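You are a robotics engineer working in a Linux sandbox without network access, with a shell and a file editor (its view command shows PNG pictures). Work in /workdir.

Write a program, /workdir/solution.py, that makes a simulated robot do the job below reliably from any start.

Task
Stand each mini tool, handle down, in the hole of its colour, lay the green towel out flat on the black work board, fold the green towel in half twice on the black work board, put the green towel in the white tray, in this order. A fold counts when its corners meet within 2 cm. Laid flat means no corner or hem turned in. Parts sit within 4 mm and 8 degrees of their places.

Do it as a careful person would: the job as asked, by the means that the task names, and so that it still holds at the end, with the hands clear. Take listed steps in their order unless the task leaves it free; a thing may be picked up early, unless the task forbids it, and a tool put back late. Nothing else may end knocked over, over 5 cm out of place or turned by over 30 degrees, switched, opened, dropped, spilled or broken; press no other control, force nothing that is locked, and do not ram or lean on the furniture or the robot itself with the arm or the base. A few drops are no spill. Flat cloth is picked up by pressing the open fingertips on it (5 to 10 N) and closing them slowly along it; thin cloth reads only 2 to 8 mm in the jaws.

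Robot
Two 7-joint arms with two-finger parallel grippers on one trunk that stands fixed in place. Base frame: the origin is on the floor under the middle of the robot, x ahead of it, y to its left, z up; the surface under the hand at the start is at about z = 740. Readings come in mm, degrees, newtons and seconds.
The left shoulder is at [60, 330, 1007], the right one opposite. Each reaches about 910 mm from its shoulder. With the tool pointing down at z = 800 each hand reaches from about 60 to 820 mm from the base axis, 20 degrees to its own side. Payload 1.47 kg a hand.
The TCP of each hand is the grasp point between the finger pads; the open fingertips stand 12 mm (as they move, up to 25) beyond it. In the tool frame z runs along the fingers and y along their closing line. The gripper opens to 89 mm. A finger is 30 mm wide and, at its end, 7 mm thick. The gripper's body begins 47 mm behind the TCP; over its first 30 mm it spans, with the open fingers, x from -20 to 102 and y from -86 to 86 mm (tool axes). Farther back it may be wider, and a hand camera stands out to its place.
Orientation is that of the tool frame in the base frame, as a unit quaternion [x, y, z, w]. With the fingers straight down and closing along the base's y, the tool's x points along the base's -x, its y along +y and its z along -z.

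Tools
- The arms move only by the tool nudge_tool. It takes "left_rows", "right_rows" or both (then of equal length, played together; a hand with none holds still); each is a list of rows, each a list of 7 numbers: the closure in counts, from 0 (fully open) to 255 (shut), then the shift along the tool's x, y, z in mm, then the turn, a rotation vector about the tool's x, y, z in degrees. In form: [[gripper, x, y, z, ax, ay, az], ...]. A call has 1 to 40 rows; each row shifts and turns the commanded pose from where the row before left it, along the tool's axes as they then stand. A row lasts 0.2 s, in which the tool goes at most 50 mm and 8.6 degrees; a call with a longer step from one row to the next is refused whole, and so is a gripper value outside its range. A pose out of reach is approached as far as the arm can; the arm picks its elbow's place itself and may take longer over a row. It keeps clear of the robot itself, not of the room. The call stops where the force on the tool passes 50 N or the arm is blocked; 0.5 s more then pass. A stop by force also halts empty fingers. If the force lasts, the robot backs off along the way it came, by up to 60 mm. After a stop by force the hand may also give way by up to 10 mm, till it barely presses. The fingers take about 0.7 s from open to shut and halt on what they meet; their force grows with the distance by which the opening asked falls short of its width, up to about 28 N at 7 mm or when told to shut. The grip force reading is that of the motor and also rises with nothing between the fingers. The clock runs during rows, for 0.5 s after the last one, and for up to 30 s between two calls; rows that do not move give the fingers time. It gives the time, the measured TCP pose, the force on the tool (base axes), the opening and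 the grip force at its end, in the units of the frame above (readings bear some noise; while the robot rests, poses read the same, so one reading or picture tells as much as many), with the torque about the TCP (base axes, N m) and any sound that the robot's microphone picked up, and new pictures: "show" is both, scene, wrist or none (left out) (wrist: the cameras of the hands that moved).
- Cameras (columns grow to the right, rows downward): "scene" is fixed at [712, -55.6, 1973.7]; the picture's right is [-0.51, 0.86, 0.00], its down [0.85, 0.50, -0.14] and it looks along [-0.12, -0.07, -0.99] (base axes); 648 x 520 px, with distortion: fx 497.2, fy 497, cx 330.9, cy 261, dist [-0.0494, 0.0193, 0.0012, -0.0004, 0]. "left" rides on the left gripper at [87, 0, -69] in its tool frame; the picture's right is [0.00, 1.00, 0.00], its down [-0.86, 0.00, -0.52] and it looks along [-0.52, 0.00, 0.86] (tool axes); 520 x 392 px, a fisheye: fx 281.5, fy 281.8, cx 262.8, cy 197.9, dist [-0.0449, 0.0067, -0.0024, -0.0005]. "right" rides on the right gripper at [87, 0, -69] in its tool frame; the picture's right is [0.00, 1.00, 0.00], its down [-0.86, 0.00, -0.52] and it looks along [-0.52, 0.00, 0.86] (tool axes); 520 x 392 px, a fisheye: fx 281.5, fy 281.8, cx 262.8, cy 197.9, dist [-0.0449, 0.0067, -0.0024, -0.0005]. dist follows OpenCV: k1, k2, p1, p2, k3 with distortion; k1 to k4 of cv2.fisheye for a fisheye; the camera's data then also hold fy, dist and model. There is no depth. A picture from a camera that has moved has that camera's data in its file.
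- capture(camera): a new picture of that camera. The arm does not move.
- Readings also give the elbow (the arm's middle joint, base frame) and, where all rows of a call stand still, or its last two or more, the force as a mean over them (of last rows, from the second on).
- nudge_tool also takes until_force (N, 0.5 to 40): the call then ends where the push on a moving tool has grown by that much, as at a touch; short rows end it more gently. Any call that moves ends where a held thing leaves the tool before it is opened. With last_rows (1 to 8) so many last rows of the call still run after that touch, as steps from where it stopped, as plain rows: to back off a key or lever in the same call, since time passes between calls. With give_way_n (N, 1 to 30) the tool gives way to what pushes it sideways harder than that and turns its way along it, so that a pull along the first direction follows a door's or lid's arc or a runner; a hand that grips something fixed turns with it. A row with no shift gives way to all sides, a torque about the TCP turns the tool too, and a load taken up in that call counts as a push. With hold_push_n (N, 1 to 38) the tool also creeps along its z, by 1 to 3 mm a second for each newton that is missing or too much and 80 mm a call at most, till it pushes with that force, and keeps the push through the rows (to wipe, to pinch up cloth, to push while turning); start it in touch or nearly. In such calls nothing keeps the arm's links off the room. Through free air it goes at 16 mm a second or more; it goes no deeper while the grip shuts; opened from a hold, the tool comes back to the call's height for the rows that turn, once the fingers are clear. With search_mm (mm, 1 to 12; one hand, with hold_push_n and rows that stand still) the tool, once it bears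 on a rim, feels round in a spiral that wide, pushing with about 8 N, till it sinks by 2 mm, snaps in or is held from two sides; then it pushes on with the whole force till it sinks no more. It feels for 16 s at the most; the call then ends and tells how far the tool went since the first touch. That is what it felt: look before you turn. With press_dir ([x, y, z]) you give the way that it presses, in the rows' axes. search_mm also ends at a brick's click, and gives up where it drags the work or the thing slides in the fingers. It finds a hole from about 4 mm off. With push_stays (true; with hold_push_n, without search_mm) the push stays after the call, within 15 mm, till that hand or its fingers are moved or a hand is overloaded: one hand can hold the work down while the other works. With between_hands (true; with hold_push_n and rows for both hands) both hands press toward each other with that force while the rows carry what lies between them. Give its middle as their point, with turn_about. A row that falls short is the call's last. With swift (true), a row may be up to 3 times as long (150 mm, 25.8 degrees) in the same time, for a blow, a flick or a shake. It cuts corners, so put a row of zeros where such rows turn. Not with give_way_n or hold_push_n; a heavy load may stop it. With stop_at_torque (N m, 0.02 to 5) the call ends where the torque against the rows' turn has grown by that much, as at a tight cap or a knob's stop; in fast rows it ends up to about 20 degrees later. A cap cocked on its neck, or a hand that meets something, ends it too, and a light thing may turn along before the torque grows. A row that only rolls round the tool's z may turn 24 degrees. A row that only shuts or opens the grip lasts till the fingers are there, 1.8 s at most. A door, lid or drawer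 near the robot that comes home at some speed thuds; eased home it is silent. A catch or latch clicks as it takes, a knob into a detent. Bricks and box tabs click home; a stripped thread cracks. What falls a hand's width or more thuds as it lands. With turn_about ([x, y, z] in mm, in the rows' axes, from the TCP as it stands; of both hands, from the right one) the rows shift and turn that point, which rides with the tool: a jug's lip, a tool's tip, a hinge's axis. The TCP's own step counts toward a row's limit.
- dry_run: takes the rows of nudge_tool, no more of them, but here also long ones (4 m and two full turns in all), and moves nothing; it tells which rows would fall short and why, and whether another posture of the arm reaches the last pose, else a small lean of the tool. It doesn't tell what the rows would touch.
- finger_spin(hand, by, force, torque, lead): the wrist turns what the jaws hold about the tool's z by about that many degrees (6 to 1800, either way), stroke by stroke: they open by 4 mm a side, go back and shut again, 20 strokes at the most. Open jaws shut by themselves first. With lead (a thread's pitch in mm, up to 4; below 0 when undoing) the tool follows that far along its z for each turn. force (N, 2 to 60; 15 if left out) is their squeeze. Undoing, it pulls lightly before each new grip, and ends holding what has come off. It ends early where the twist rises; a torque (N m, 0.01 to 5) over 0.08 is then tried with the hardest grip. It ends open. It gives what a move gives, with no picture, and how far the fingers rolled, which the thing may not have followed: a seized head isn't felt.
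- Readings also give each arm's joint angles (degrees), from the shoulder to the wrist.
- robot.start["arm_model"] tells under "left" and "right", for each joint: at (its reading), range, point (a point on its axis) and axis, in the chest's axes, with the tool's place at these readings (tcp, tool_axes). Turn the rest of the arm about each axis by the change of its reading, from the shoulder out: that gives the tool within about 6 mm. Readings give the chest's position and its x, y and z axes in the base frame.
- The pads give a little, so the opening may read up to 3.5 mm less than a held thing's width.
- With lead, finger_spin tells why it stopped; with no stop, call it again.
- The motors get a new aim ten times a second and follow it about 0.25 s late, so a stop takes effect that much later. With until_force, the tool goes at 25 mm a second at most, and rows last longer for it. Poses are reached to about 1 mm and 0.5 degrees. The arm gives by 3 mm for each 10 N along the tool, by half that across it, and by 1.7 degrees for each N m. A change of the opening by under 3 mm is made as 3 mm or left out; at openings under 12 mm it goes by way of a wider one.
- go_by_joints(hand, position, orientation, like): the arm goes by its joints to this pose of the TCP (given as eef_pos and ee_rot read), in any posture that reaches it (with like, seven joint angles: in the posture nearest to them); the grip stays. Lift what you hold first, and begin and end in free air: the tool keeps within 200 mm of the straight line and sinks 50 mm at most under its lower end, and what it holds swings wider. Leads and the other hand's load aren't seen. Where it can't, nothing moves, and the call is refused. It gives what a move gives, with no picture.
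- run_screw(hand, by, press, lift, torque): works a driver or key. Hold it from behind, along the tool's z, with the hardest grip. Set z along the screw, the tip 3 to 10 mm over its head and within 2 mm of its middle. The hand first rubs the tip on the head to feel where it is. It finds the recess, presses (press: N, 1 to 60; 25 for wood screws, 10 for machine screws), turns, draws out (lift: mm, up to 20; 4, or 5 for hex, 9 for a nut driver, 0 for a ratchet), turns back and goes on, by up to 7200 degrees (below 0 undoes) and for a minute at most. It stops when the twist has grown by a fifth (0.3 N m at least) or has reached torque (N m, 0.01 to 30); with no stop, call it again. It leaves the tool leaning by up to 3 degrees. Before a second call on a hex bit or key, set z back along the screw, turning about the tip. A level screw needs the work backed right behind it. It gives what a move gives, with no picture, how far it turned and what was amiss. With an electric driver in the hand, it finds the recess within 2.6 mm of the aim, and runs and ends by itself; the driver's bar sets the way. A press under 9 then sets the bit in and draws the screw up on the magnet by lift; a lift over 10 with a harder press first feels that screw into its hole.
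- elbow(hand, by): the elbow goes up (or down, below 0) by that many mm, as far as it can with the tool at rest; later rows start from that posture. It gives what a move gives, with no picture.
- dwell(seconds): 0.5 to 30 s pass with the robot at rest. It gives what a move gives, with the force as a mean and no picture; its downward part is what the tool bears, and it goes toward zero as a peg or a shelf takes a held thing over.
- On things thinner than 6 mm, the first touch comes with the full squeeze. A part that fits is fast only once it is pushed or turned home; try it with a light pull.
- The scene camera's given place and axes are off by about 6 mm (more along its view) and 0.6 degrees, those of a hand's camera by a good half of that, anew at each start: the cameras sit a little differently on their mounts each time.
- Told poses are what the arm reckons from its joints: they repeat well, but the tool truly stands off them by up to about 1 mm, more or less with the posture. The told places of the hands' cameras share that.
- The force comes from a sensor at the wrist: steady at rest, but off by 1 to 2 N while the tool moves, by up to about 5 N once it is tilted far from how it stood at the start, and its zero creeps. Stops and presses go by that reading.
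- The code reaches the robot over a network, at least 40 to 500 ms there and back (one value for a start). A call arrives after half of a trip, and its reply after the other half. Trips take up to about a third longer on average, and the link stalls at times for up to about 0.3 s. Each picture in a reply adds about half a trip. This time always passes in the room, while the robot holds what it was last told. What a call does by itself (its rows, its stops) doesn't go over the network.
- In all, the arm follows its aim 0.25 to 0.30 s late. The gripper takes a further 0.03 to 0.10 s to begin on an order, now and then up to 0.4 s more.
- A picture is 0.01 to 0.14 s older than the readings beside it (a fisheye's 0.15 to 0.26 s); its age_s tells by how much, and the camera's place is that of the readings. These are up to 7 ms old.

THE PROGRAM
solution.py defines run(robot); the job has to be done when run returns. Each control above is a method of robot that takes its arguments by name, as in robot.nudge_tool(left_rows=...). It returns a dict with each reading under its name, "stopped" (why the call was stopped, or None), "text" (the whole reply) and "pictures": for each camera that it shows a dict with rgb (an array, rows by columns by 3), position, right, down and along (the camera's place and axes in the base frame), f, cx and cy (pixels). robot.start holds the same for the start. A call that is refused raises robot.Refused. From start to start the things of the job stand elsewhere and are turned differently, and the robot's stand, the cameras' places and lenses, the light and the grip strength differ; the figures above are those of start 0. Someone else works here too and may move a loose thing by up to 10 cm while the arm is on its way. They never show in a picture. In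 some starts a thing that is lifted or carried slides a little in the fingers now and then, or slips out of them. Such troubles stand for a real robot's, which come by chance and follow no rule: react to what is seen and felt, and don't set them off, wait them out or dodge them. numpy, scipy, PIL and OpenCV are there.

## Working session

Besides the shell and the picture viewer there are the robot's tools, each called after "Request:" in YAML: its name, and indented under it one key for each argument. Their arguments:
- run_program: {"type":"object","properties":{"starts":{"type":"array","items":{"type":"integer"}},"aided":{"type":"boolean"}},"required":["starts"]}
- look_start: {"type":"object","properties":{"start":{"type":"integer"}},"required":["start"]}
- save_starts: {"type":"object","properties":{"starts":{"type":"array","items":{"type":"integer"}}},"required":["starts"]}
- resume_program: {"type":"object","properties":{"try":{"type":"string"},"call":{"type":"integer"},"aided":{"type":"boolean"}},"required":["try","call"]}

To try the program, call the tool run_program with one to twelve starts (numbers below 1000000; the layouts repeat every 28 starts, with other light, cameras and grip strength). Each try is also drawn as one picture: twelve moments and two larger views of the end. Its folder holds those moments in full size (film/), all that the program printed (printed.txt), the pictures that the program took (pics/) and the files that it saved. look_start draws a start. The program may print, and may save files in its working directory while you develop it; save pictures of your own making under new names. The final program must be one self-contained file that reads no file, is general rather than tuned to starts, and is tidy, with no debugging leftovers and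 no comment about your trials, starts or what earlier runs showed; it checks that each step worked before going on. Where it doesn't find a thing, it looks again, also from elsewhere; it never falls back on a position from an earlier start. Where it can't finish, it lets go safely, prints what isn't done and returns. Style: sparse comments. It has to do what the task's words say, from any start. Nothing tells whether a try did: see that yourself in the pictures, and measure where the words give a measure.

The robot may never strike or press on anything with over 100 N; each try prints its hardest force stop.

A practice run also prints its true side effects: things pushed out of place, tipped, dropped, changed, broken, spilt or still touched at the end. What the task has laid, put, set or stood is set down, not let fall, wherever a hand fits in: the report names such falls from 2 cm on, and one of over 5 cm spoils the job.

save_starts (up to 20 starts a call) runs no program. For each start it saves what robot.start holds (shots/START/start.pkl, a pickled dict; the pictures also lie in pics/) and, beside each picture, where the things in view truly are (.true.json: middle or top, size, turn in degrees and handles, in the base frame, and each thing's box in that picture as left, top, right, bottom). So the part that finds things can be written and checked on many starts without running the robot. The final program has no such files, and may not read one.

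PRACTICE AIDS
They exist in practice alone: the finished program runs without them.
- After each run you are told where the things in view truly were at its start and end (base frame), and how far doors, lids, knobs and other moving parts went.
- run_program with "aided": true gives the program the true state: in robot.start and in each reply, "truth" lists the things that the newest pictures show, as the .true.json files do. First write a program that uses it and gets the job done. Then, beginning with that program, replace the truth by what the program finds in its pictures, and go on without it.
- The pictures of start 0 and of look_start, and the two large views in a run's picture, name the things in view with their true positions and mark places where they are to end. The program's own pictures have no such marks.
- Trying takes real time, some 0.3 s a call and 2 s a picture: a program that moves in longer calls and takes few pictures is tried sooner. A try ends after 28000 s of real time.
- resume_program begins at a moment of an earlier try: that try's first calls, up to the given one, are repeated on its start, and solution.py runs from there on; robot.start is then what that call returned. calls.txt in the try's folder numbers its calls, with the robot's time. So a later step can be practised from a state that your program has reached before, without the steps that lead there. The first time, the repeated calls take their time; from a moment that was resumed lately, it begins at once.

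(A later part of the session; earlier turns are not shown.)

View /workdir/tmp/m_scene_9.png

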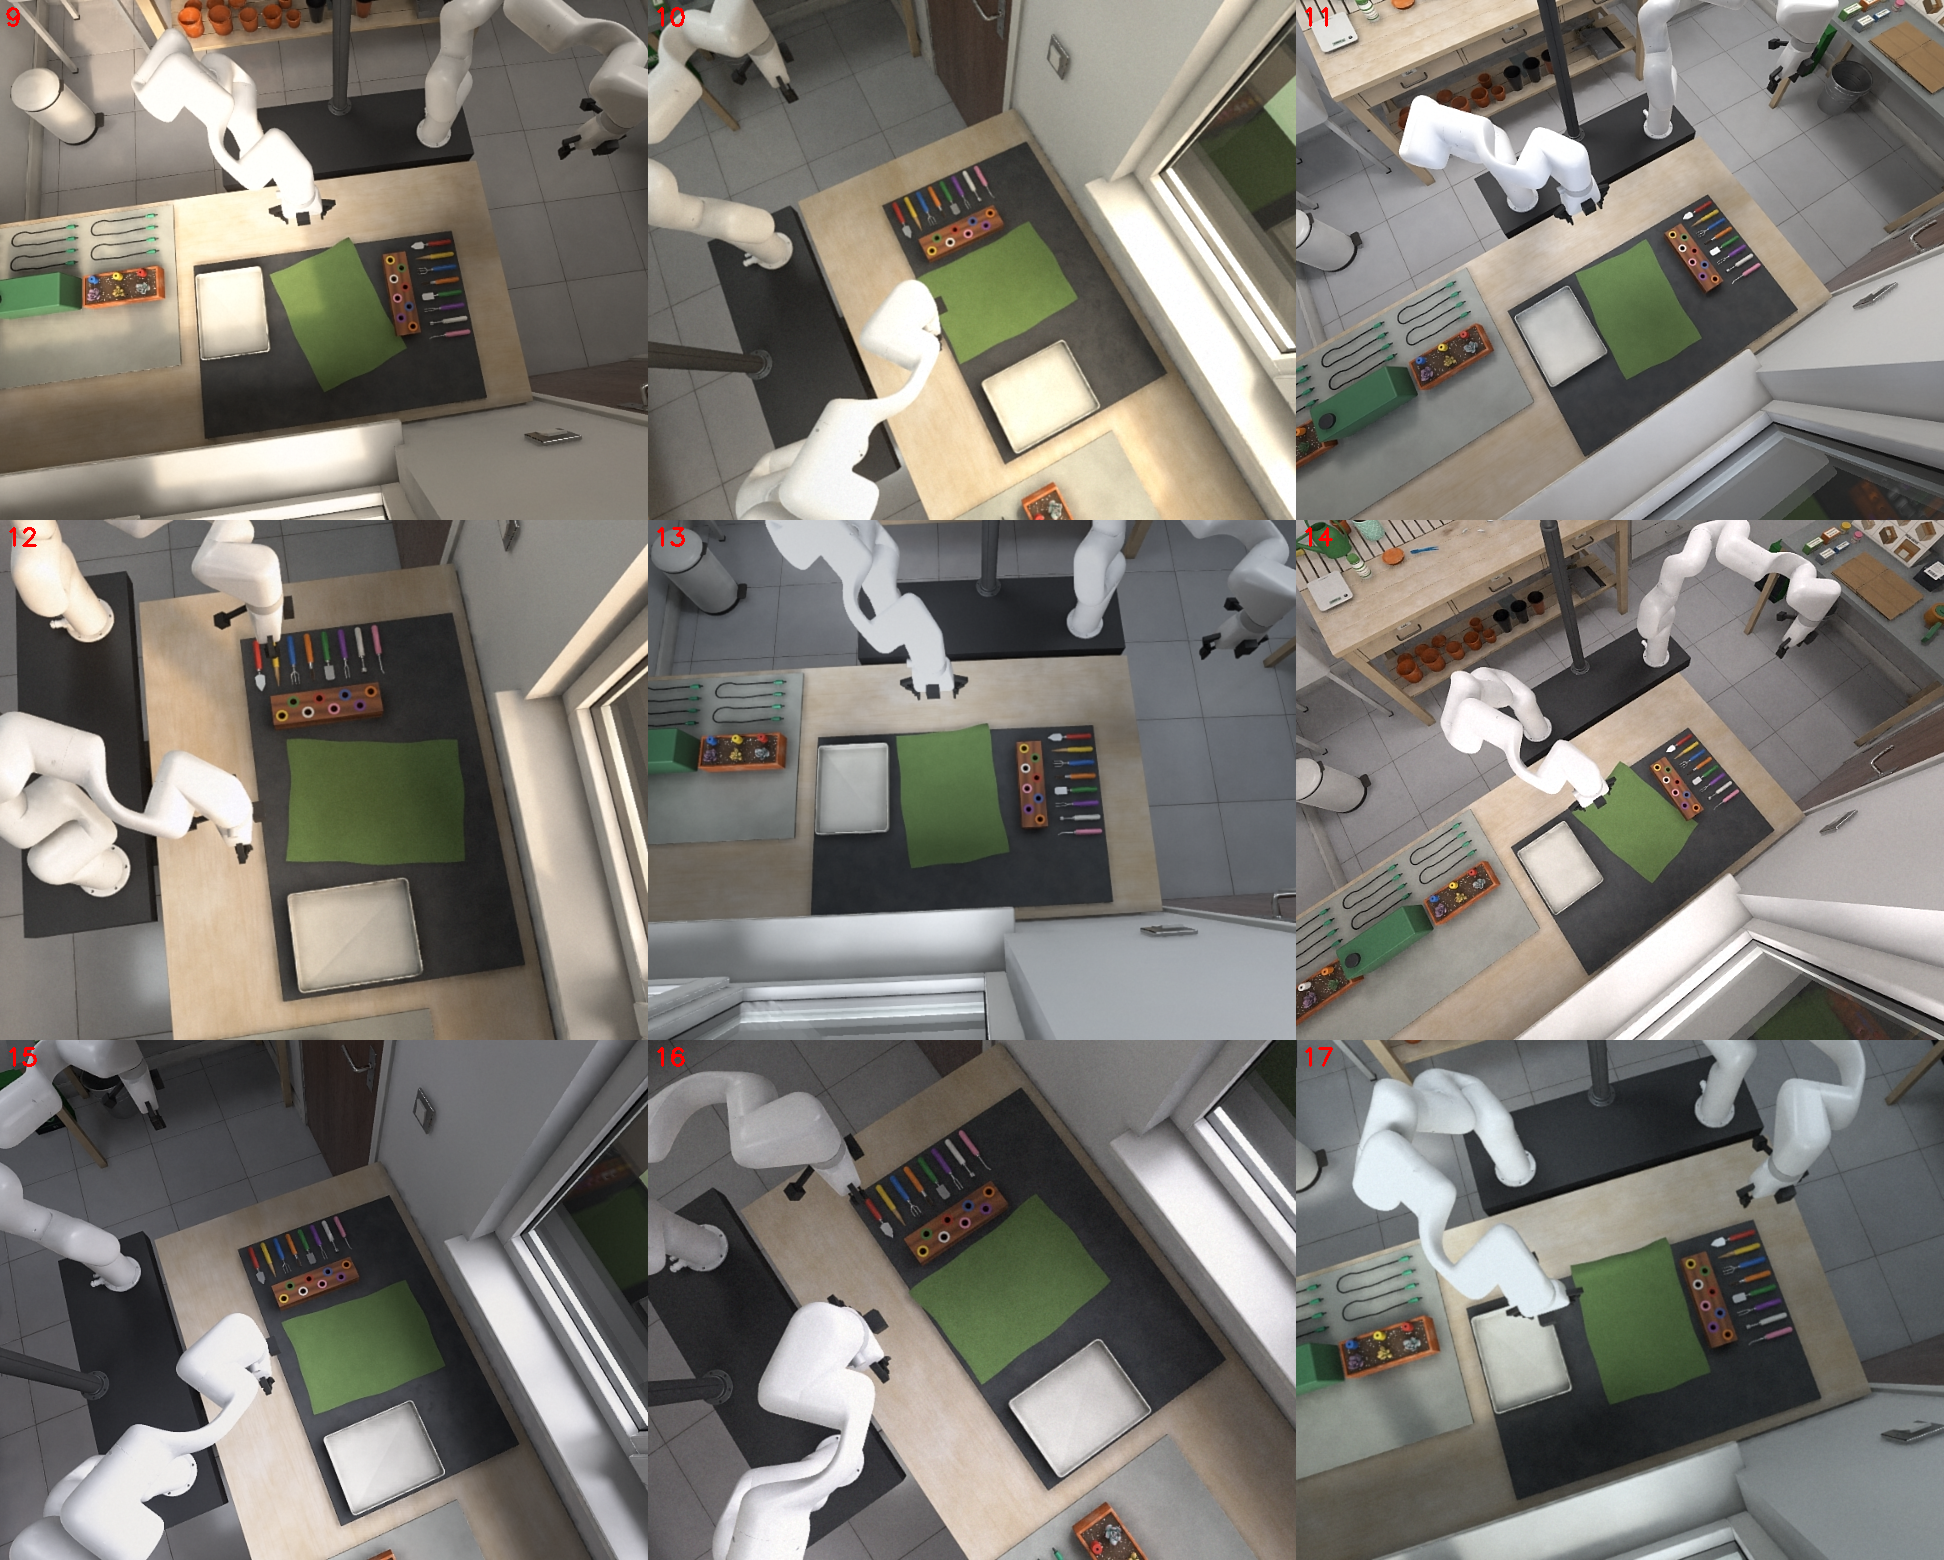

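View /workdir/tmp/m_scene_18.png

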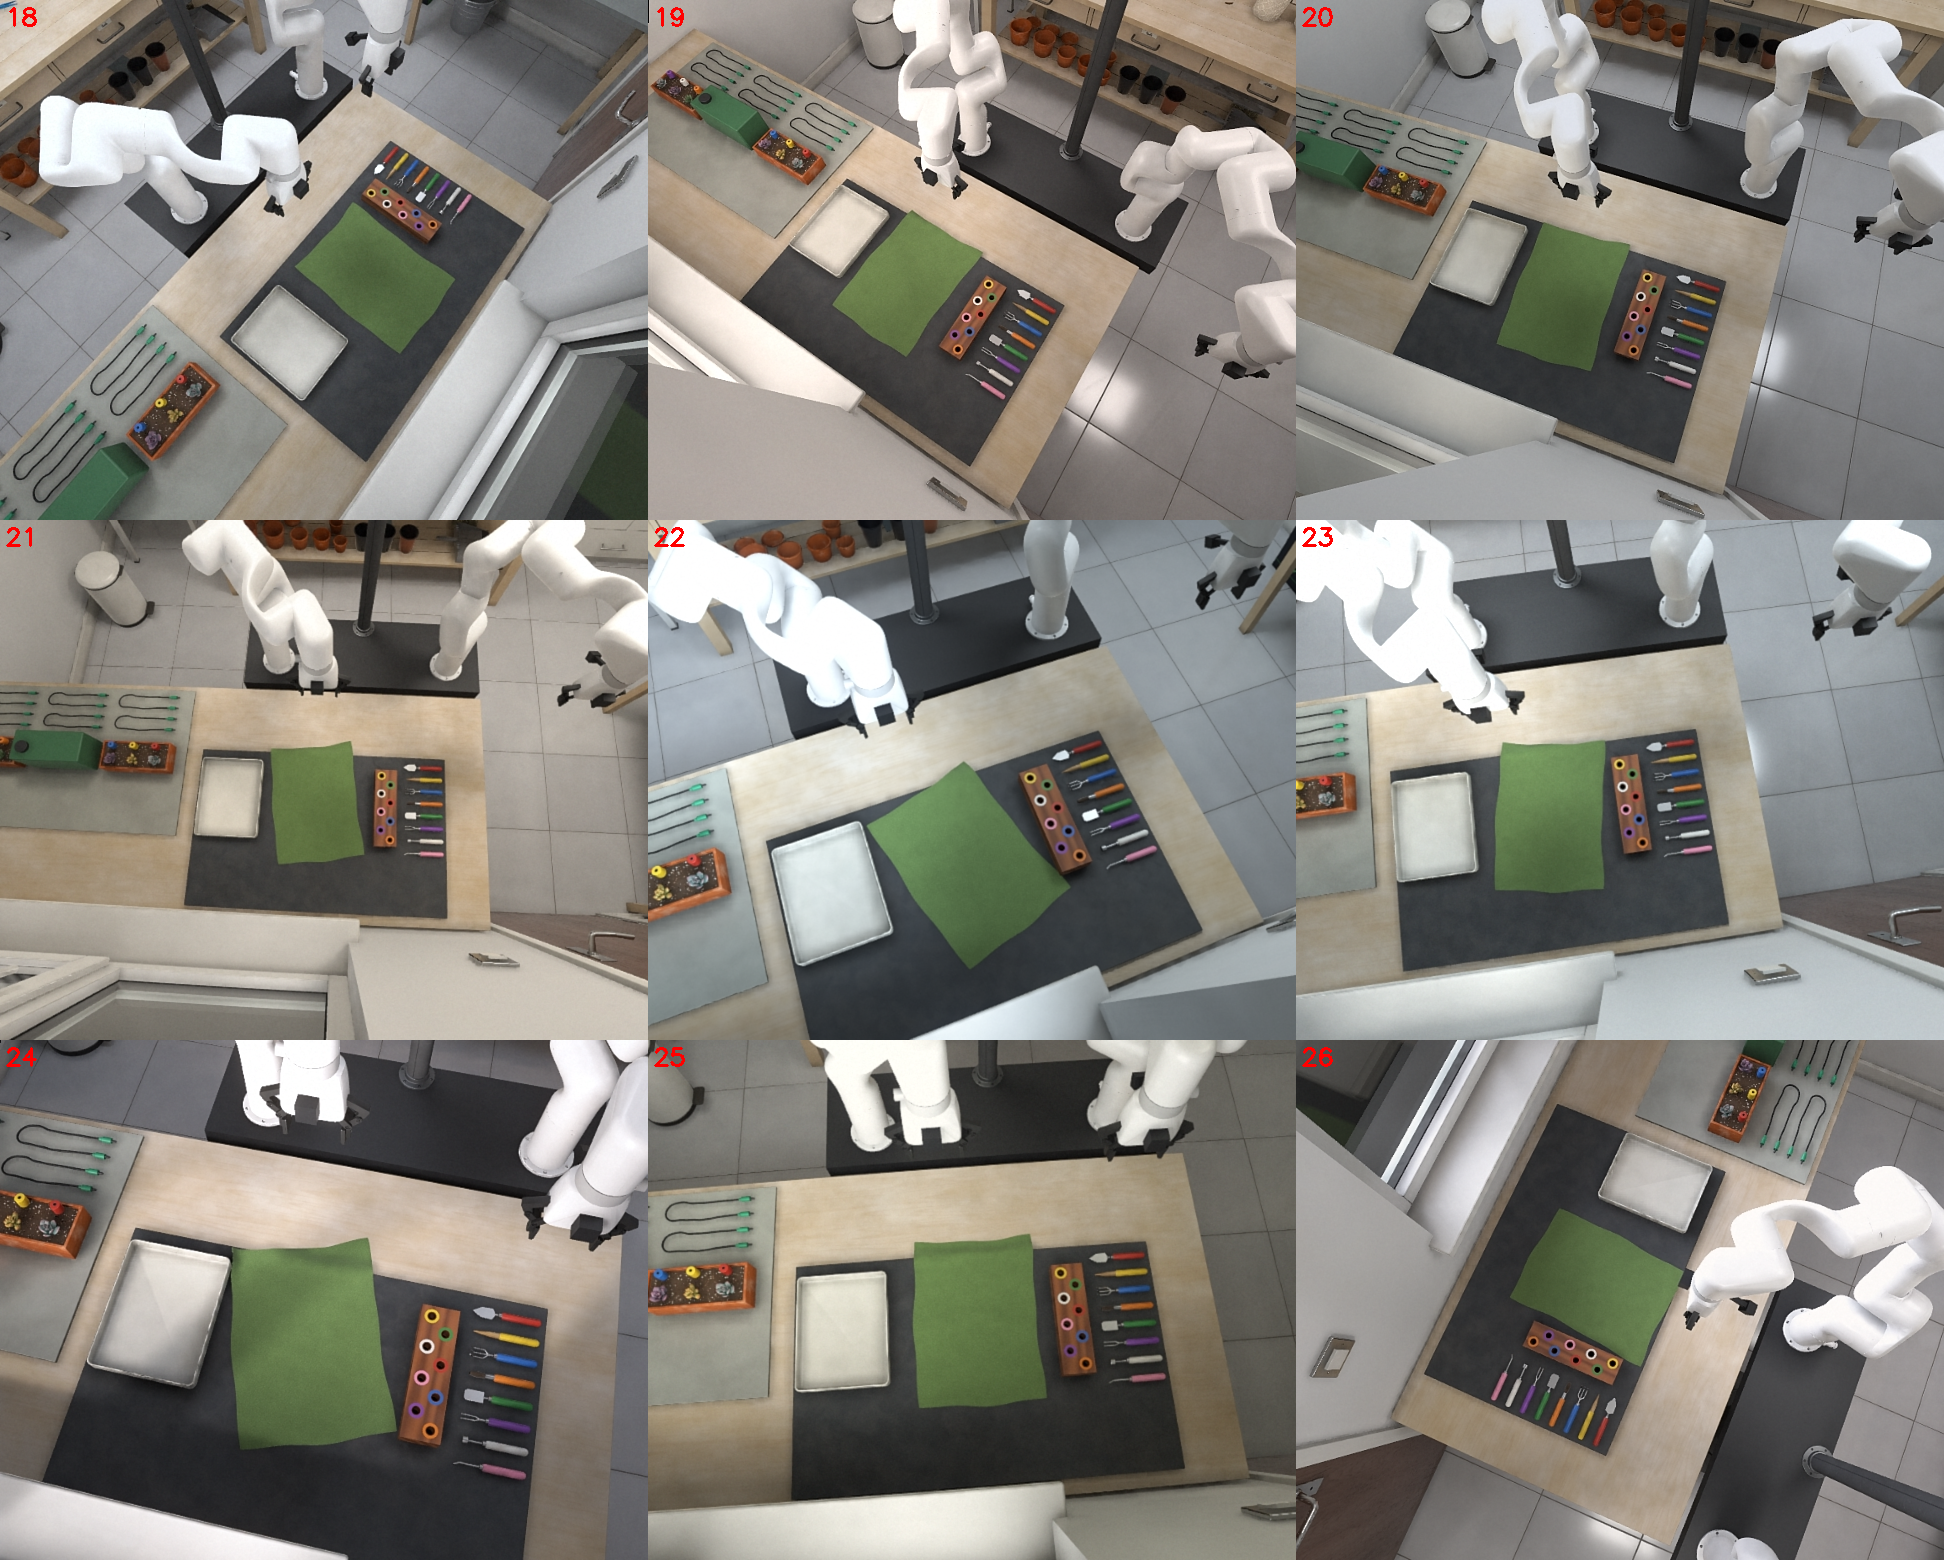

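```bash
cd /workdir; python3 - <<'E'
import cv2,pickle
for s in [0,7]:
    d=pickle.load(open(f'shots/{s}/start.pkl','rb'))
    im=d['pictures']['left']['rgb'][:,:,::-1]
    cv2.imwrite(f'tmp/l{s}.png',cv2.resize(im,None,fx=3,fy=3,interpolation=cv2.INTER_CUBIC))
E
```

```text
(no output)
```

View /workdir/tmp/l0.png

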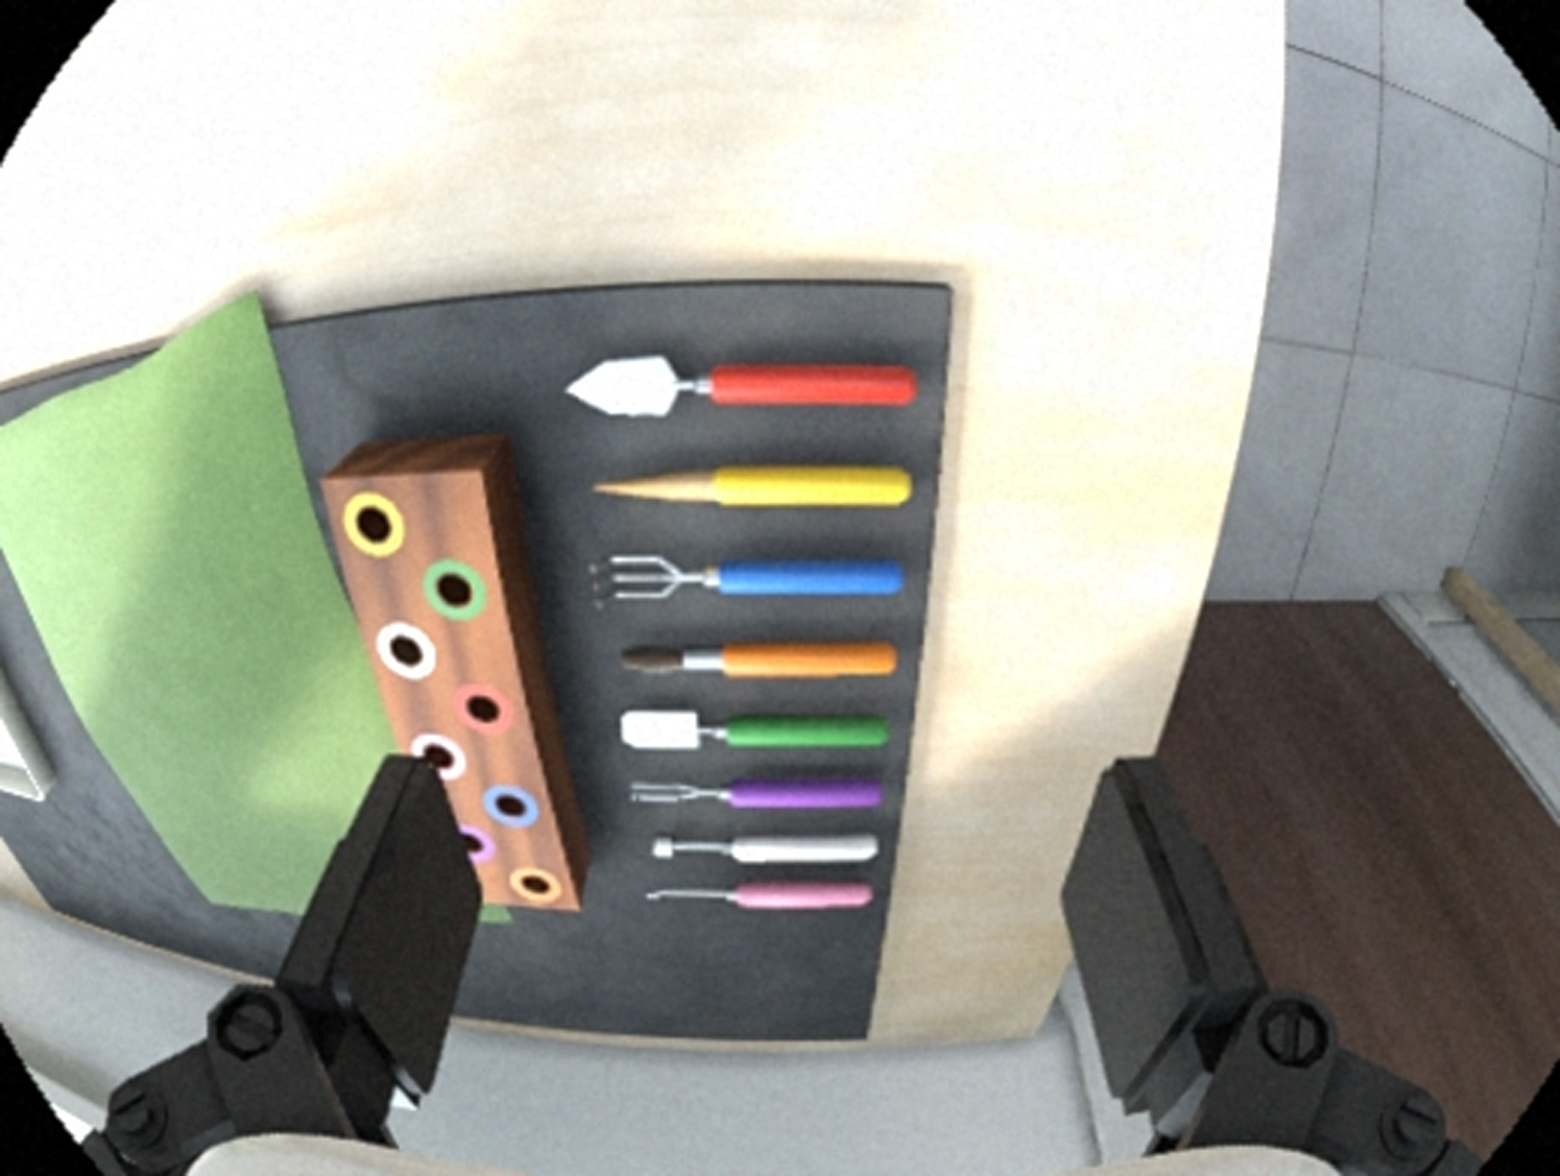

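View /workdir/tmp/m_left_0.png

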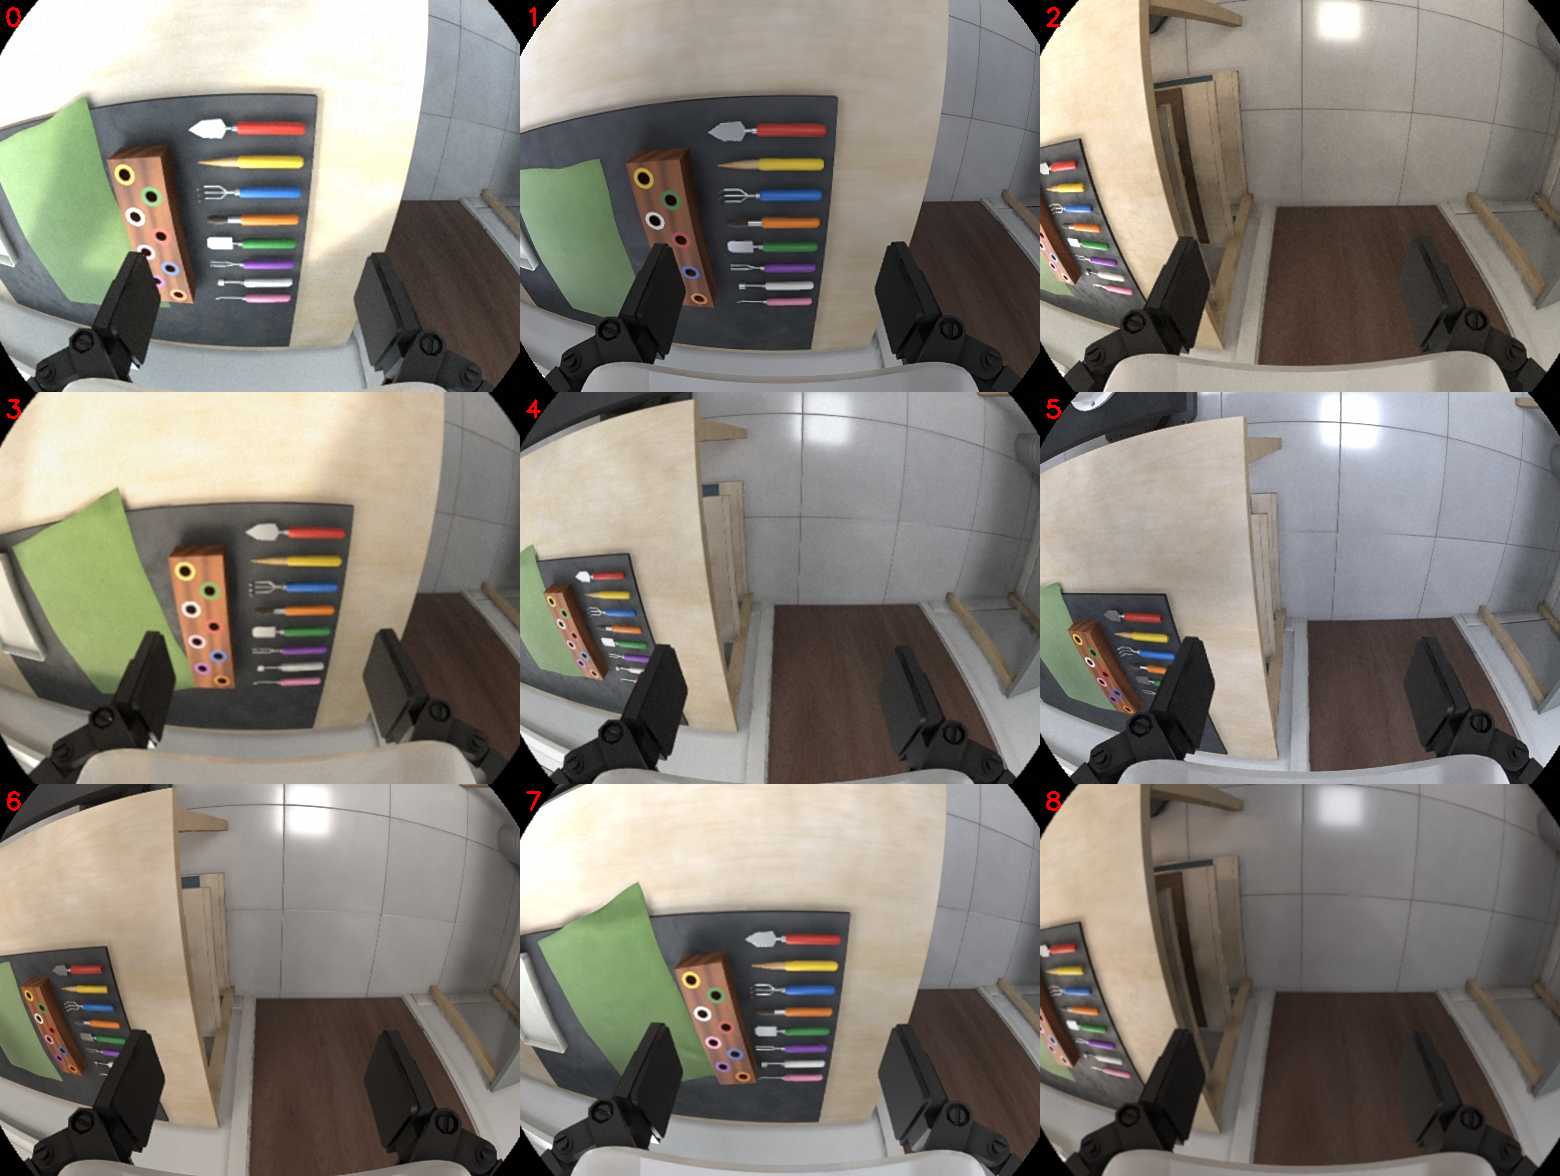

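```bash
mkdir -p /workdir/dev && cd /workdir/dev && cat > base.py <<'E'
import math, time, pickle
import cv2
import numpy as np
from scipy.spatial.transform import Rotation as Rot
np.set_printoptions(precision=1, suppress=True, linewidth=160)
X, Y, Z = np.eye(3)
def unit(v):
    v=np.asarray(v,float); return v/(np.linalg.norm(v)+1e-12)
def turn(axis,deg): return Rot.from_rotvec(unit(axis)*math.radians(deg)).as_matrix()
DOWN=np.diag([-1.,1.,-1.])
def down(yaw=0): return turn(Z,yaw)@DOWN
def counts(w): return float(np.clip(255*(1-w/88.7),0,255))
class Cam:
    def __init__(s,p):
        s.rgb=p.get('rgb'); s.pos=np.array(p['position'],float)
        s.R=Rot.from_matrix(np.array([p['right'],p['down'],p['along']],float).T).as_matrix()
        s.K=np.array([[p['f'],0,p['cx']],[0,p.get('fy',p['f']),p['cy']],[0,0,1.]])
        s.d=np.array(p['dist'],float); s.fish=p.get('model')=='fisheye'
    def project(s,P):
        P=np.asarray(P,float); q=(P.reshape(-1,3)-s.pos)@s.R
        if s.fish:
            r=np.hypot(q[:,0],q[:,1])+1e-9; t=np.arctan2(r,q[:,2]); k=s.d
            td=t*(1+k[0]*t**2+k[1]*t**4+k[2]*t**6+k[3]*t**8); u=q[:,:2]*(td/r)[:,None]
        else:
            x,y=q[:,0]/q[:,2],q[:,1]/q[:,2]; r=x*x+y*y; k=s.d; g=1+k[0]*r+k[1]*r*r+k[4]*r**3
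            u=np.stack([x*g+2*k[2]*x*y+k[3]*(r+2*x*x),y*g+k[2]*(r+2*y*y)+2*k[3]*x*y],1)
        return (u*[s.K[0,0],s.K[1,1]]+s.K[:2,2]).reshape(P.shape[:-1]+(2,))
    def top(s,x0,x1,y0,y1,z,res=1.):
        xs=np.arange(x1,x0,-res); ys=np.arange(y1,y0,-res)
        P=np.stack(np.broadcast_arrays(xs[:,None],ys[None,:],z),-1)
        uv=s.project(P).astype(np.float32)
        return cv2.remap(s.rgb,uv[...,0],uv[...,1],cv2.INTER_CUBIC)
class Bot:
    def __init__(s,robot):
        s.r=robot; s.last=robot.start; s.g={h:counts(robot.start[h+'_gripper_width']) for h in('left','right')}; s.n=0; s.truth={}; s.pics={}
        s.take(robot.start)
    def take(s,r):
        if 'left_eef_pos' in r: s.last=r
        for t in r.get('truth') or []:
            if 'centre' in t: s.truth[t['name']]=t
        s.pics.update(r.get('pictures') or {})
        return r
    def pose(s,h): return np.array(s.last[h+'_eef_pos'],float),Rot.from_quat(s.last[h+'_ee_rot']).as_matrix()
    def force(s,h): return np.array(s.last[h+'_contact_force'])
    def width(s,h): return s.last[h+'_gripper_width']
    def rows(s,h,poses,grips=None):
        p,R=s.pose(h); out=[]
        for i,(q,S) in enumerate(poses):
            g=s.g[h] if grips is None else grips[i]
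            out.append([float(g),*map(float,R.T@(q-p)),*map(float,Rot.from_matrix(R.T@S).as_rotvec(degrees=True))]); p,R=q,S
        return out
    def path(s,goals,step=40,ang=8,n=None):
        # goals: {hand:[(p,R),...]} equal lengths
        cur={h:s.pose(h) for h in goals}; out={h:[] for h in goals}
        for i in range(len(next(iter(goals.values())))):
            m=1; T={}
            for h in goals:
                p,R=cur[h]; q,S=goals[h][i]; q=p if q is None else np.array(q,float); S=R if S is None else S
                w=Rot.from_matrix(R.T@S).as_rotvec(); T[h]=(p,R,q,S,w)
                m=max(m,math.ceil(np.linalg.norm(q-p)/step),math.ceil(math.degrees(np.linalg.norm(w))/ang))
            for h,(p,R,q,S,w) in T.items():
                out[h]+=[(p+(q-p)*k/m,R@Rot.from_rotvec(w*k/m).as_matrix()) for k in range(1,m+1)]; cur[h]=(q,S)
        return out
    def go(s,goals,step=40,ang=8,show='none',grip=None,**kw):
        P=s.path(goals,step,ang); n=len(next(iter(P.values())))
        if grip: s.g.update(grip)
        for a in range(0,n,40):
            args={h+'_rows':s.rows(h,P[h][a:a+40]) for h in P}
            r=s.take(s.r.nudge_tool(**args,show=show if a+40>=n else 'none',**kw))
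            if r['stopped']:
                print('  stopped:',r['stopped']); break
        return r
    def move(s,h,p=None,R=None,**kw): return s.go({h:[(p,R)]},**kw)
    def grip(s,gs,n=1,show='none',**kw):
        args={h+'_rows':[[s.g[h]+(g-s.g[h])*(k+1)/n,0,0,0,0,0,0] for k in range(n)] for h,g in gs.items()}
        s.g.update(gs)
        return s.take(s.r.nudge_tool(**args,show=show,**kw))
    def snap(s,cam,name=None):
        r=s.take(s.r.capture(camera=cam))
        if name: s.save(cam,name)
        return Cam(r['pictures'][cam])
    def save(s,cam,name):
        pickle.dump({'pic':s.pics[cam],'read':{k:v for k,v in s.last.items() if k not in('pictures','truth')},'truth':s.truth},open(name+'.pkl','wb'))
    def show(s,h,tag=''):
        L=s.last
        print(tag,h,'t',L['t'],'p',L[h+'_eef_pos'],'F',L[h+'_contact_force'],'w',L[h+'_gripper_width'],'gf',L[h+'_grasp_force'],'q',L[h+'_joint angles'])
E
cat > e1.py <<'E'
def run(robot):
    b=Bot(robot); t0=time.time()
    print(robot.start.keys(), dir(robot))
    # right hand poses for the left camera
    Rl=turn(X,-59)@down(90)
    r=b.go({'right':[([480,-150,950],down(0))],'left':[([480,130,1000],down(90))]}); print(r['text'])
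    b.move('left',[480,130,950],turn(X,-59)@down(-90) if False else down(90)); b.show('left')
    print('real',time.time()-t0)
    b.move('left',[480,100,930],turn(X,-90)@down(90)); b.show('left')
    b.snap('left','side_open')
    b.grip({'right':counts(14)}); b.show('right')
    b.snap('left','side_14')
    b.move('right',None,down(90)); b.snap('left','front_14')
    b.grip({'right':counts(30)}); b.snap('left','front_30')
    b.grip({'right':0}); b.snap('left','front_open'); b.snap('scene','sc')
    print('real',time.time()-t0)
    b.move('left',[480,230,1000],down(0)); b.show('left')
    b.move('left',[600,93,860],down(0)); b.snap('left','holes1')
    b.move('left',[700,93,860],down(0)); b.snap('left','holes2'); b.show('left')
    b.move('left',[600,240,830],down(0)); b.snap('left','tools1')
    b.move('left',[700,240,830],down(0)); b.snap('left','tools2')
    # finger length against opening
    b.move('right',[350,-250,800],down(0))
    for c in [0,50,100,150,180,200,220,255]:
        b.grip({'right':c})
        r=b.move('right',[350,-250,745],None,until_force=4,step=4)
        print(c); b.show('right')
        if c==0: print(r['text'])
        b.move('right',[350,-250,772])
    print(robot.dry_run(left_rows=[[0,-93,0,70,0,0,0]]))
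    print('real',time.time()-t0)
E
cat > /workdir/dev/mk.sh <<'E'
#!/bin/bash
cd /workdir/dev; cat "$@" > /workdir/solution.py; python3 -m py_compile /workdir/solution.py && echo built
E
chmod +x mk.sh; ./mk.sh base.py e1.py
```

```text
built
```

Request:
run_program:
  starts: [1]
  aided: true

```text
start 1: the program ran to its end; ended at 66 s after 48 calls; force stops 0; side effects: none; picture: runs/003_start1/film.png
truly, at the start (base frame, mm): mini trowel middle [485.0, 230.0, 756.0], turned 179.0 degrees; mini dibber middle [529.0, 234.0, 756.0], turned 179.0 degrees; mini rake middle [573.0, 232.0, 758.0], turned 179.0 degrees; mini brush middle [617.0, 236.0, 756.0], turned 178.0 degrees; mini spade middle [661.0, 234.0, 756.0], turned 179.0 degrees; mini lifter middle [705.0, 233.0, 756.0], turned 179.0 degrees; mini tamper middle [749.0, 238.0, 756.0], turned 179.0 degrees; mini pick middle [793.0, 232.0, 756.0], turned 180.0 degrees; green towel middle [725.0, -178.0, 750.0], its own corners [[512.0, -18.0, 750.0], [506.0, -318.0, 752.0], [929.0, -331.0, 750.0], [934.0, -31.0, 750.0]], 100% lying open; black work board top [725.0, -135.0, 749.0], turned -90.0 degrees; tray top [625.0, -460.0, 753.0], turned -90.0 degrees; tool block middle [640.0, 93.0, 769.0], turned 0.0 degrees; white tray middle [625.0, -460.0, 764.0], turned -90.0 degrees; black work board middle [725.0, -135.0, 744.0], turned -90.0 degrees
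truly, at the end (base frame, mm): mini trowel middle [485.0, 230.0, 756.0], turned 179.0 degrees; mini dibber middle [529.0, 234.0, 756.0], turned 179.0 degrees; mini rake middle [573.0, 232.0, 758.0], turned 179.0 degrees; mini brush middle [617.0, 236.0, 756.0], turned 178.0 degrees; mini spade middle [661.0, 234.0, 756.0], turned 179.0 degrees; mini lifter middle [705.0, 233.0, 756.0], turned 179.0 degrees; mini tamper middle [749.0, 238.0, 756.0], turned 179.0 degrees; mini pick middle [793.0, 232.0, 756.0], turned 180.0 degrees; green towel middle [725.0, -178.0, 750.0], its own corners [[512.0, -18.0, 750.0], [506.0, -318.0, 752.0], [929.0, -331.0, 750.0], [934.0, -31.0, 750.0]], 100% lying open; black work board top [725.0, -135.0, 749.0], turned -90.0 degrees; tray top [625.0, -460.0, 753.0], turned -90.0 degrees; tool block middle [640.0, 93.0, 769.0], turned 0.0 degrees; white tray middle [625.0, -460.0, 764.0], turned -90.0 degrees; black work board middle [725.0, -135.0, 744.0], turned -90.0 degrees
 no clear posture reaches the last pose from here; it does with the tool turned by [0.0, -15.0, 0.0] degrees about the base axes)', 'left hand would fall short': 'row 1 (row 1: joint 1 at its end (1 is at the shoulder); short by 19.0 mm and 0.0 degrees; no clear posture reaches the last pose from here; it does with the tool turned by [0.0, -15.0, 0.0] degrees about the base axes)', 'truth': [{'name': 'mini trowel', 'centre': [485.0, 230.0, 756.0], 'size': [14.0, 24.0, 140.0], 'yaw': 179.0, 'tilt': 90, 'foot_top_z': [749.0, 764.0]}, {'name': 'mini dibber', 'centre': [529.0, 234.0, 756.0], 'size': [14.0, 14.0, 132.0], 'yaw': 179.0, 'tilt': 90, 'foot_top_z': [749.0, 763.0]}, {'name': 'mini rake', 'centre': [573.0, 232.0, 758.0], 'size': [17.0, 24.0, 136.0], 'yaw':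 179.0, 'tilt': 90, 'foot_top_z': [749.0, 766.0]}, {'name': 'mini brush', 'centre': [617.0, 236.0, 756.0], 'size': [14.0, 14.0, 128.0], 'yaw': 178.0, 'tilt': 90, 'foot_top_z': [749.0, 763.0]}, {'name': 'mini spade', 'centre': [661.0, 234.0, 756.0], 'size': [14.0, 22.0, 133.0], 'yaw': 179.0, 'tilt': 90, 'foot_top_z': [749.0, 764.0]}, {'name': 'mini lifter', 'centre': [705.0, 233.0, 756.0], 'size': [14.0, 14.0, 134.0], 'yaw': 179.0, 'tilt': 90, 'foot_top_z': [749.0, 763.0]}, {'name': 'mini tamper', 'centre': [749.0, 238.0, 756.0], 'size': [14.0, 14.0, 125.0], 'yaw': 179.0, 'tilt': 90, 'foot_top_z': [749.0, 763.0]}, {'name': 'mini pick', 'centre': [793.0, 232.0, 756.0], 'size': [14.0, 14.0, 136.0], 'yaw': 180.0, 'tilt': 90, 'foot_top_z': [749.0, 763.0]}, {'name': 'green towel', 'centre': [725.0, -178.0, 750.0], 'corners': [[506.0, -318.0, 752.0], [929.0, -331.0, 750.0], [934.0, -31.0, 750.0], [512.0, -18.0, 750.0]], 'top_z': 752.0, 'own_corners': [[512.0, -18.0, 750.0], [506.0, -318.0, 752.0], [929.0, -331.0, 750.0], [934.0, -31.0, 750.0]], 'lies_open': 1.0}, {'name': 'black work board', 'top': [725.0, -135.0, 749.0], 'size': [890.0, 550.0], 'yaw': -90.0}, {'name': 'tray', 'top': [625.0, -460.0, 753.0], 'size': [214.0, 274.0], 'yaw': -90.0}, {'name': 'tool block', 'centre': [640.0, 93.0, 769.0], 'size': [268.0, 76.0, 40.0], 'yaw': 0.0, 'tilt': 0, 'foot_top_z': [749.0, 789.0]}, {'name': 'white tray', 'centre': [625.0, -460.0, 764.0], 'size': [220.0, 280.0, 30.0], 'yaw': -90.0, 'tilt': 0, 'foot_top_z': [749.0, 779.0]}, {'name': 'black work board', 'centre': [725.0, -135.0, 744.0], 'size': [900.0, 560.0, 9.0], 'yaw': -90.0, 'tilt': 0, 'foot_top_z': [740.0, 749.0]}], 'pictures': {}}
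real 145.00591325759888
```

```bash
cd /workdir; ls -R runs/003_start1 | head -70; cut -c1-700 runs/003_start1/printed.txt; head -20 runs/003_start1/calls.txt | cut -c1-200
```

```text
runs/003_start1:
calls.txt
film
film.png
front_14.pkl
front_30.pkl
front_open.pkl
holes1.pkl
holes2.pkl
pics
printed.txt
sc.pkl
side_14.pkl
side_open.pkl
solution.py
tools1.pkl
tools2.pkl

runs/003_start1/film:
00_0s.png
01_8s.png
02_13s.png
03_17s.png
04_23s.png
05_29s.png
06_40s.png
07_46s.png
08_52s.png
09_57s.png
10_63s.png
11_66s.png

runs/003_start1/pics:
000_left.json
000_left.png
000_right.json
000_right.png
000_scene.json
000_scene.png
005_left.json
005_left.png
007_left.json
007_left.png
010_left.json
010_left.png
012_left.json
012_left.png
014_left.json
014_left.png
015_scene.json
015_scene.png
019_left.json
019_left.png
021_left.json
021_left.png
023_left.json
023_left.png
026_left.json
026_left.png
dict_keys(['stopped', 'text', 't', 'left_eef_pos', 'left_ee_rot', 'left_contact_force', 'left_moment', 'left_gripper_width', 'left_grasp_force', 'left_joint angles', 'left_elbow', 'right_eef_pos', 'right_ee_rot', 'right_contact_force', 'right_moment', 'right_gripper_width', 'right_grasp_force', 'right_joint angles', 'right_elbow', 'chest position', 'chest axes', 'truth', 'pictures', 'arm_model']) ['Refused', '__class__', '__delattr__', '__dict__', '__dir__', '__doc__', '__eq__', '__firstlineno__', '__format__', '__ge__', '__getattr__', '__getattribute__', '__getstate__', '__gt__', '__hash__', '__init__', '__init_subclass__', '__le__', '__lt__', '__module__', '__ne__', '__new__', '__reduce__'
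t: 3.2
left_eef_pos: [479.8, 129.6, 999.9]
left_ee_rot: [-0.706, 0.708, 0.002, 0.001]
left_contact_force: [-0.3, -0.1, 0.1]
left_moment: [0.02, -0.03, 0.0]
left_gripper_width: 88.8
left_grasp_force: 0.1
left_joint angles: [82.8, -3.4, -56.0, 113.6, -3.1, 68.5, -62.1]
left_elbow: [105.1, 324.1, 1301.1]
right_eef_pos: [480.1, -149.7, 950.1]
right_ee_rot: [0.0, 1.0, 0.0, 0.0]
right_contact_force: [0.1, 0.2, 0.4]
right_moment: [-0.02, 0.01, 0.01]
right_gripper_width: 88.8
right_grasp_force: 0.0
right_joint angles: [101.1, -5.7, -76.1, 121.2, -6.4, 60.3, -151.8]
right_elbow: [112.8, -335.9, 1300.0]
left joints allow a turn about the tool's z of: [150.0, -230.0]
right joints allow a turn about the tool's z of: [330.0, -60.0]
chest position: [-0.0, 0.0, 1006.8]
chest axes: [[1.0, 0.0, 0.0], [0.0, 1.0, 0.0], [0.0, 0.0, 1.0]]
 left t 4.4 p [479.8, 130.7, 949.5] F [-0.1, -0.2, -0.1] w 88.8 gf 0.0 q [81.3, 0.4, -56.1, 119.6, 0.7, 60.3, -64.9]
real 7.017901420593262
 left t 7.7 p [479.9, 99.0, 930.3] F [-0.1, -0.5, 0.1] w 88.8 gf 0.0 q [109.2, -62.1, -104.0, 134.4, 48.8, 42.9, -135.7]
 right t 9.7 p [479.9, -149.4, 949.6] F [0.0, 0.1, -0.1] w 14.5 gf 0.1 q [101.1, -5.7, -76.1, 121.3, -6.4, 60.2, -151.8]
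real 42.11441230773926
 left t 21.4 p [480.6, 230.7, 1001.0] F [-0.1, -0.2, 0.3] w 88.8 gf 0.0 q [86.9, -22.3, -64.8, 119.4, -21.3, 71.9, -149.4]
 left t 25.3 p [699.7, 93.3, 860.1] F [-0.3, -0.3, 0.4] w 88.8 gf 0.0 q [175.6, -59.8, -130.3, 58.8, -42.4, 77.3, -142.3]
  stopped: stopped in row 14 (right hand): the force on the tool changed by as much as was asked; the commanded pose now lies on the row's line, as far along as the tool got
0
 right t 38.1 p [350.4, -250.3, 752.3] F [-0.1, 0.3, 0.8] w 88.8 gf 0.0 q [94.4, -95.8, -91.4, 155.6, -93.6, 94.6, -110.2]
t: 38.1
left_eef_pos: [700.1, 240.6, 830.6]
left_ee_rot: [0.0, 1.0, -0.001, 0.001]
left_contact_force: [0.0, -0.1, 0.1]
left_moment: [0.01, -0.01, 0.0]
left_gripper_width: 88.8
left_grasp_force: 0.0
left_joint angles: [154.7, -55.7, -127.3, 76.2, -44.6, 69.3, -149.7]
left_elbow: [313.0, 403.8, 1146.2]
right_eef_pos: [350.4, -250.3, 752.3]
right_ee_rot: [-0.002, 1.0, 0.001, -0.001]
right_contact_force: [-0.1, 0.3, 0.8]
right_moment: [-0.06, -0.01, 0.0]
right_gripper_width: 88.8
right_grasp_force: 0.0
right_joint angles: [94.4, -95.8, -91.4, 155.6, -93.6, 94.6, -110.2]
right_elbow: [134.9, -616.1, 975.9]
right joints allow a turn about the tool's z of: [280.0, -60.0]
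chest position: [-0.0, 0.0, 1006.8]
chest axes: [[1.0, 0.0, 0.0], [0.0, 1.0, 0.0], [0.0, 0.0, 1.0]]
stopped in row 14 (right hand): the force on the tool changed by as much as was asked; the commanded pose now lies on the row's line, as far along as the tool got
  stopped: stopped in row 6 (right hand): the force on the tool changed by as much as was asked; the commanded pose now lies on the row's line, as far along as the tool got
50
 right t 42.2 p [350.5, -249.6, 758.6] F [0.1, 0.6, -0.3] w 72.5 gf 0.0 q [94.8, -95.3, -90.1, 155.6, -92.2, 94.8, -109.9]
  stopped: stopped in row 4 (right hand): the force on the tool changed by as much as was asked; the commanded pose now lies on the row's line, as far along as the tool got
100
 right t 46.1 p [349.5, -250.8, 762.3] F [0.2, 0.2, 0.9] w 54.0 gf 0.3 q [94.4, -95.3, -89.3, 155.9, -91.7, 95.1, -110.0]
  stopped: stopped in row 4 (right hand): the force on the tool changed by as much as was asked; the commanded pose now lies on the row's line, as far along as the tool got
150
 right t 49.9 p [349.8, -249.6, 764.3] F [0.0, 0.1, 0.9] w 36.8 gf 0.0 q [94.7, -93.9, -88.9, 155.8, -90.7, 93.9, -109.7]
  stopped: stopped in row 4 (right hand): the force on the tool changed by as much as was asked; the commanded pose now lies on the row's line, as far along as the tool got
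180
 right t 53.6 p [350.3, -249.9, 765.2] F [0.0, 0.2, 0.7] w 26.0 gf 0.0 q [94.7, -93.2, -88.8, 155.7, -90.3, 93.4, -109.8]
  stopped: stopped in row 4 (right hand): the force on the tool changed by as much as was asked; the commanded pose now lies on the row's line, as far along as the tool got
200
 right t 57.2 p [350.1, -249.6, 765.4] F [0.3, -0.1, 0.7] w 18.8 gf 0.0 q [94.7, -92.7, -88.8, 155.7, -90.1, 92.9, -109.7]
  stopped: stopped in row 4 (right hand): the force on the tool changed by as much as was asked; the commanded pose now lies on the row's line, as far along as the tool got
220
 right t 60.8 p [350.1, -250.6, 765.3] F [0.0, 0.3, 0.7] w 12.0 gf 0.2 q [94.5, -92.1, -88.8, 155.7, -89.9, 92.4, -109.9]
  stopped: stopped in row 4 (right hand): the force on the tool changed by as much as was asked; the commanded pose now lies on the row's line, as far along as the tool got
255
 right t 64.6 p [350.1, -250.3, 764.5] F [0.2, 0.2, 1.2] w 0.0 gf 22.2 q [94.5, -91.5, -89.0, 155.8, -89.9, 91.8, -109.9]
{'stopped': None, 'text': 'left hand would fall short: row 1 (row 1: joint 1 at its end (1 is at the shoulder); short by 19.0 mm and 0.0 degrees; no clear posture reaches the last pose from here; it does with the tool turned by [0.0, -15.0, 0.0] degrees about the base axes)', 'left hand would fall short': 'row 1 (row 1: joint 1 at its end (1 is at the shoulder); short by 19.0 mm and 0.0 degrees; no clear posture reaches the last pose from here; it does with the tool turned by [0.0, -15.0, 0.0] degrees about the base axes)', 'truth': [{'name': 'mini trowel', 'centre': [485.0, 230.0, 756.0], 'size': [14.0, 24.0, 140.0], 'yaw': 179.0, 'tilt': 90, 'foot_top_z': [749.0, 764.0]}, {'name': 'mini di
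real 145.00591325759888
1 3.2 s nudge_tool
2 4.4 s nudge_tool
3 7.7 s nudge_tool
4 7.9 s capture
5 9.7 s nudge_tool
6 9.9 s capture
7 13.1 s nudge_tool
8 13.3 s capture
9 14.7 s nudge_tool
10 15.0 s capture
11 16.7 s nudge_tool
12 17.0 s capture
13 17.4 s capture
14 21.4 s nudge_tool
15 23.5 s nudge_tool
16 23.8 s capture
17 25.3 s nudge_tool
18 25.6 s capture
19 28.3 s nudge_tool
20 28.6 s capture
```

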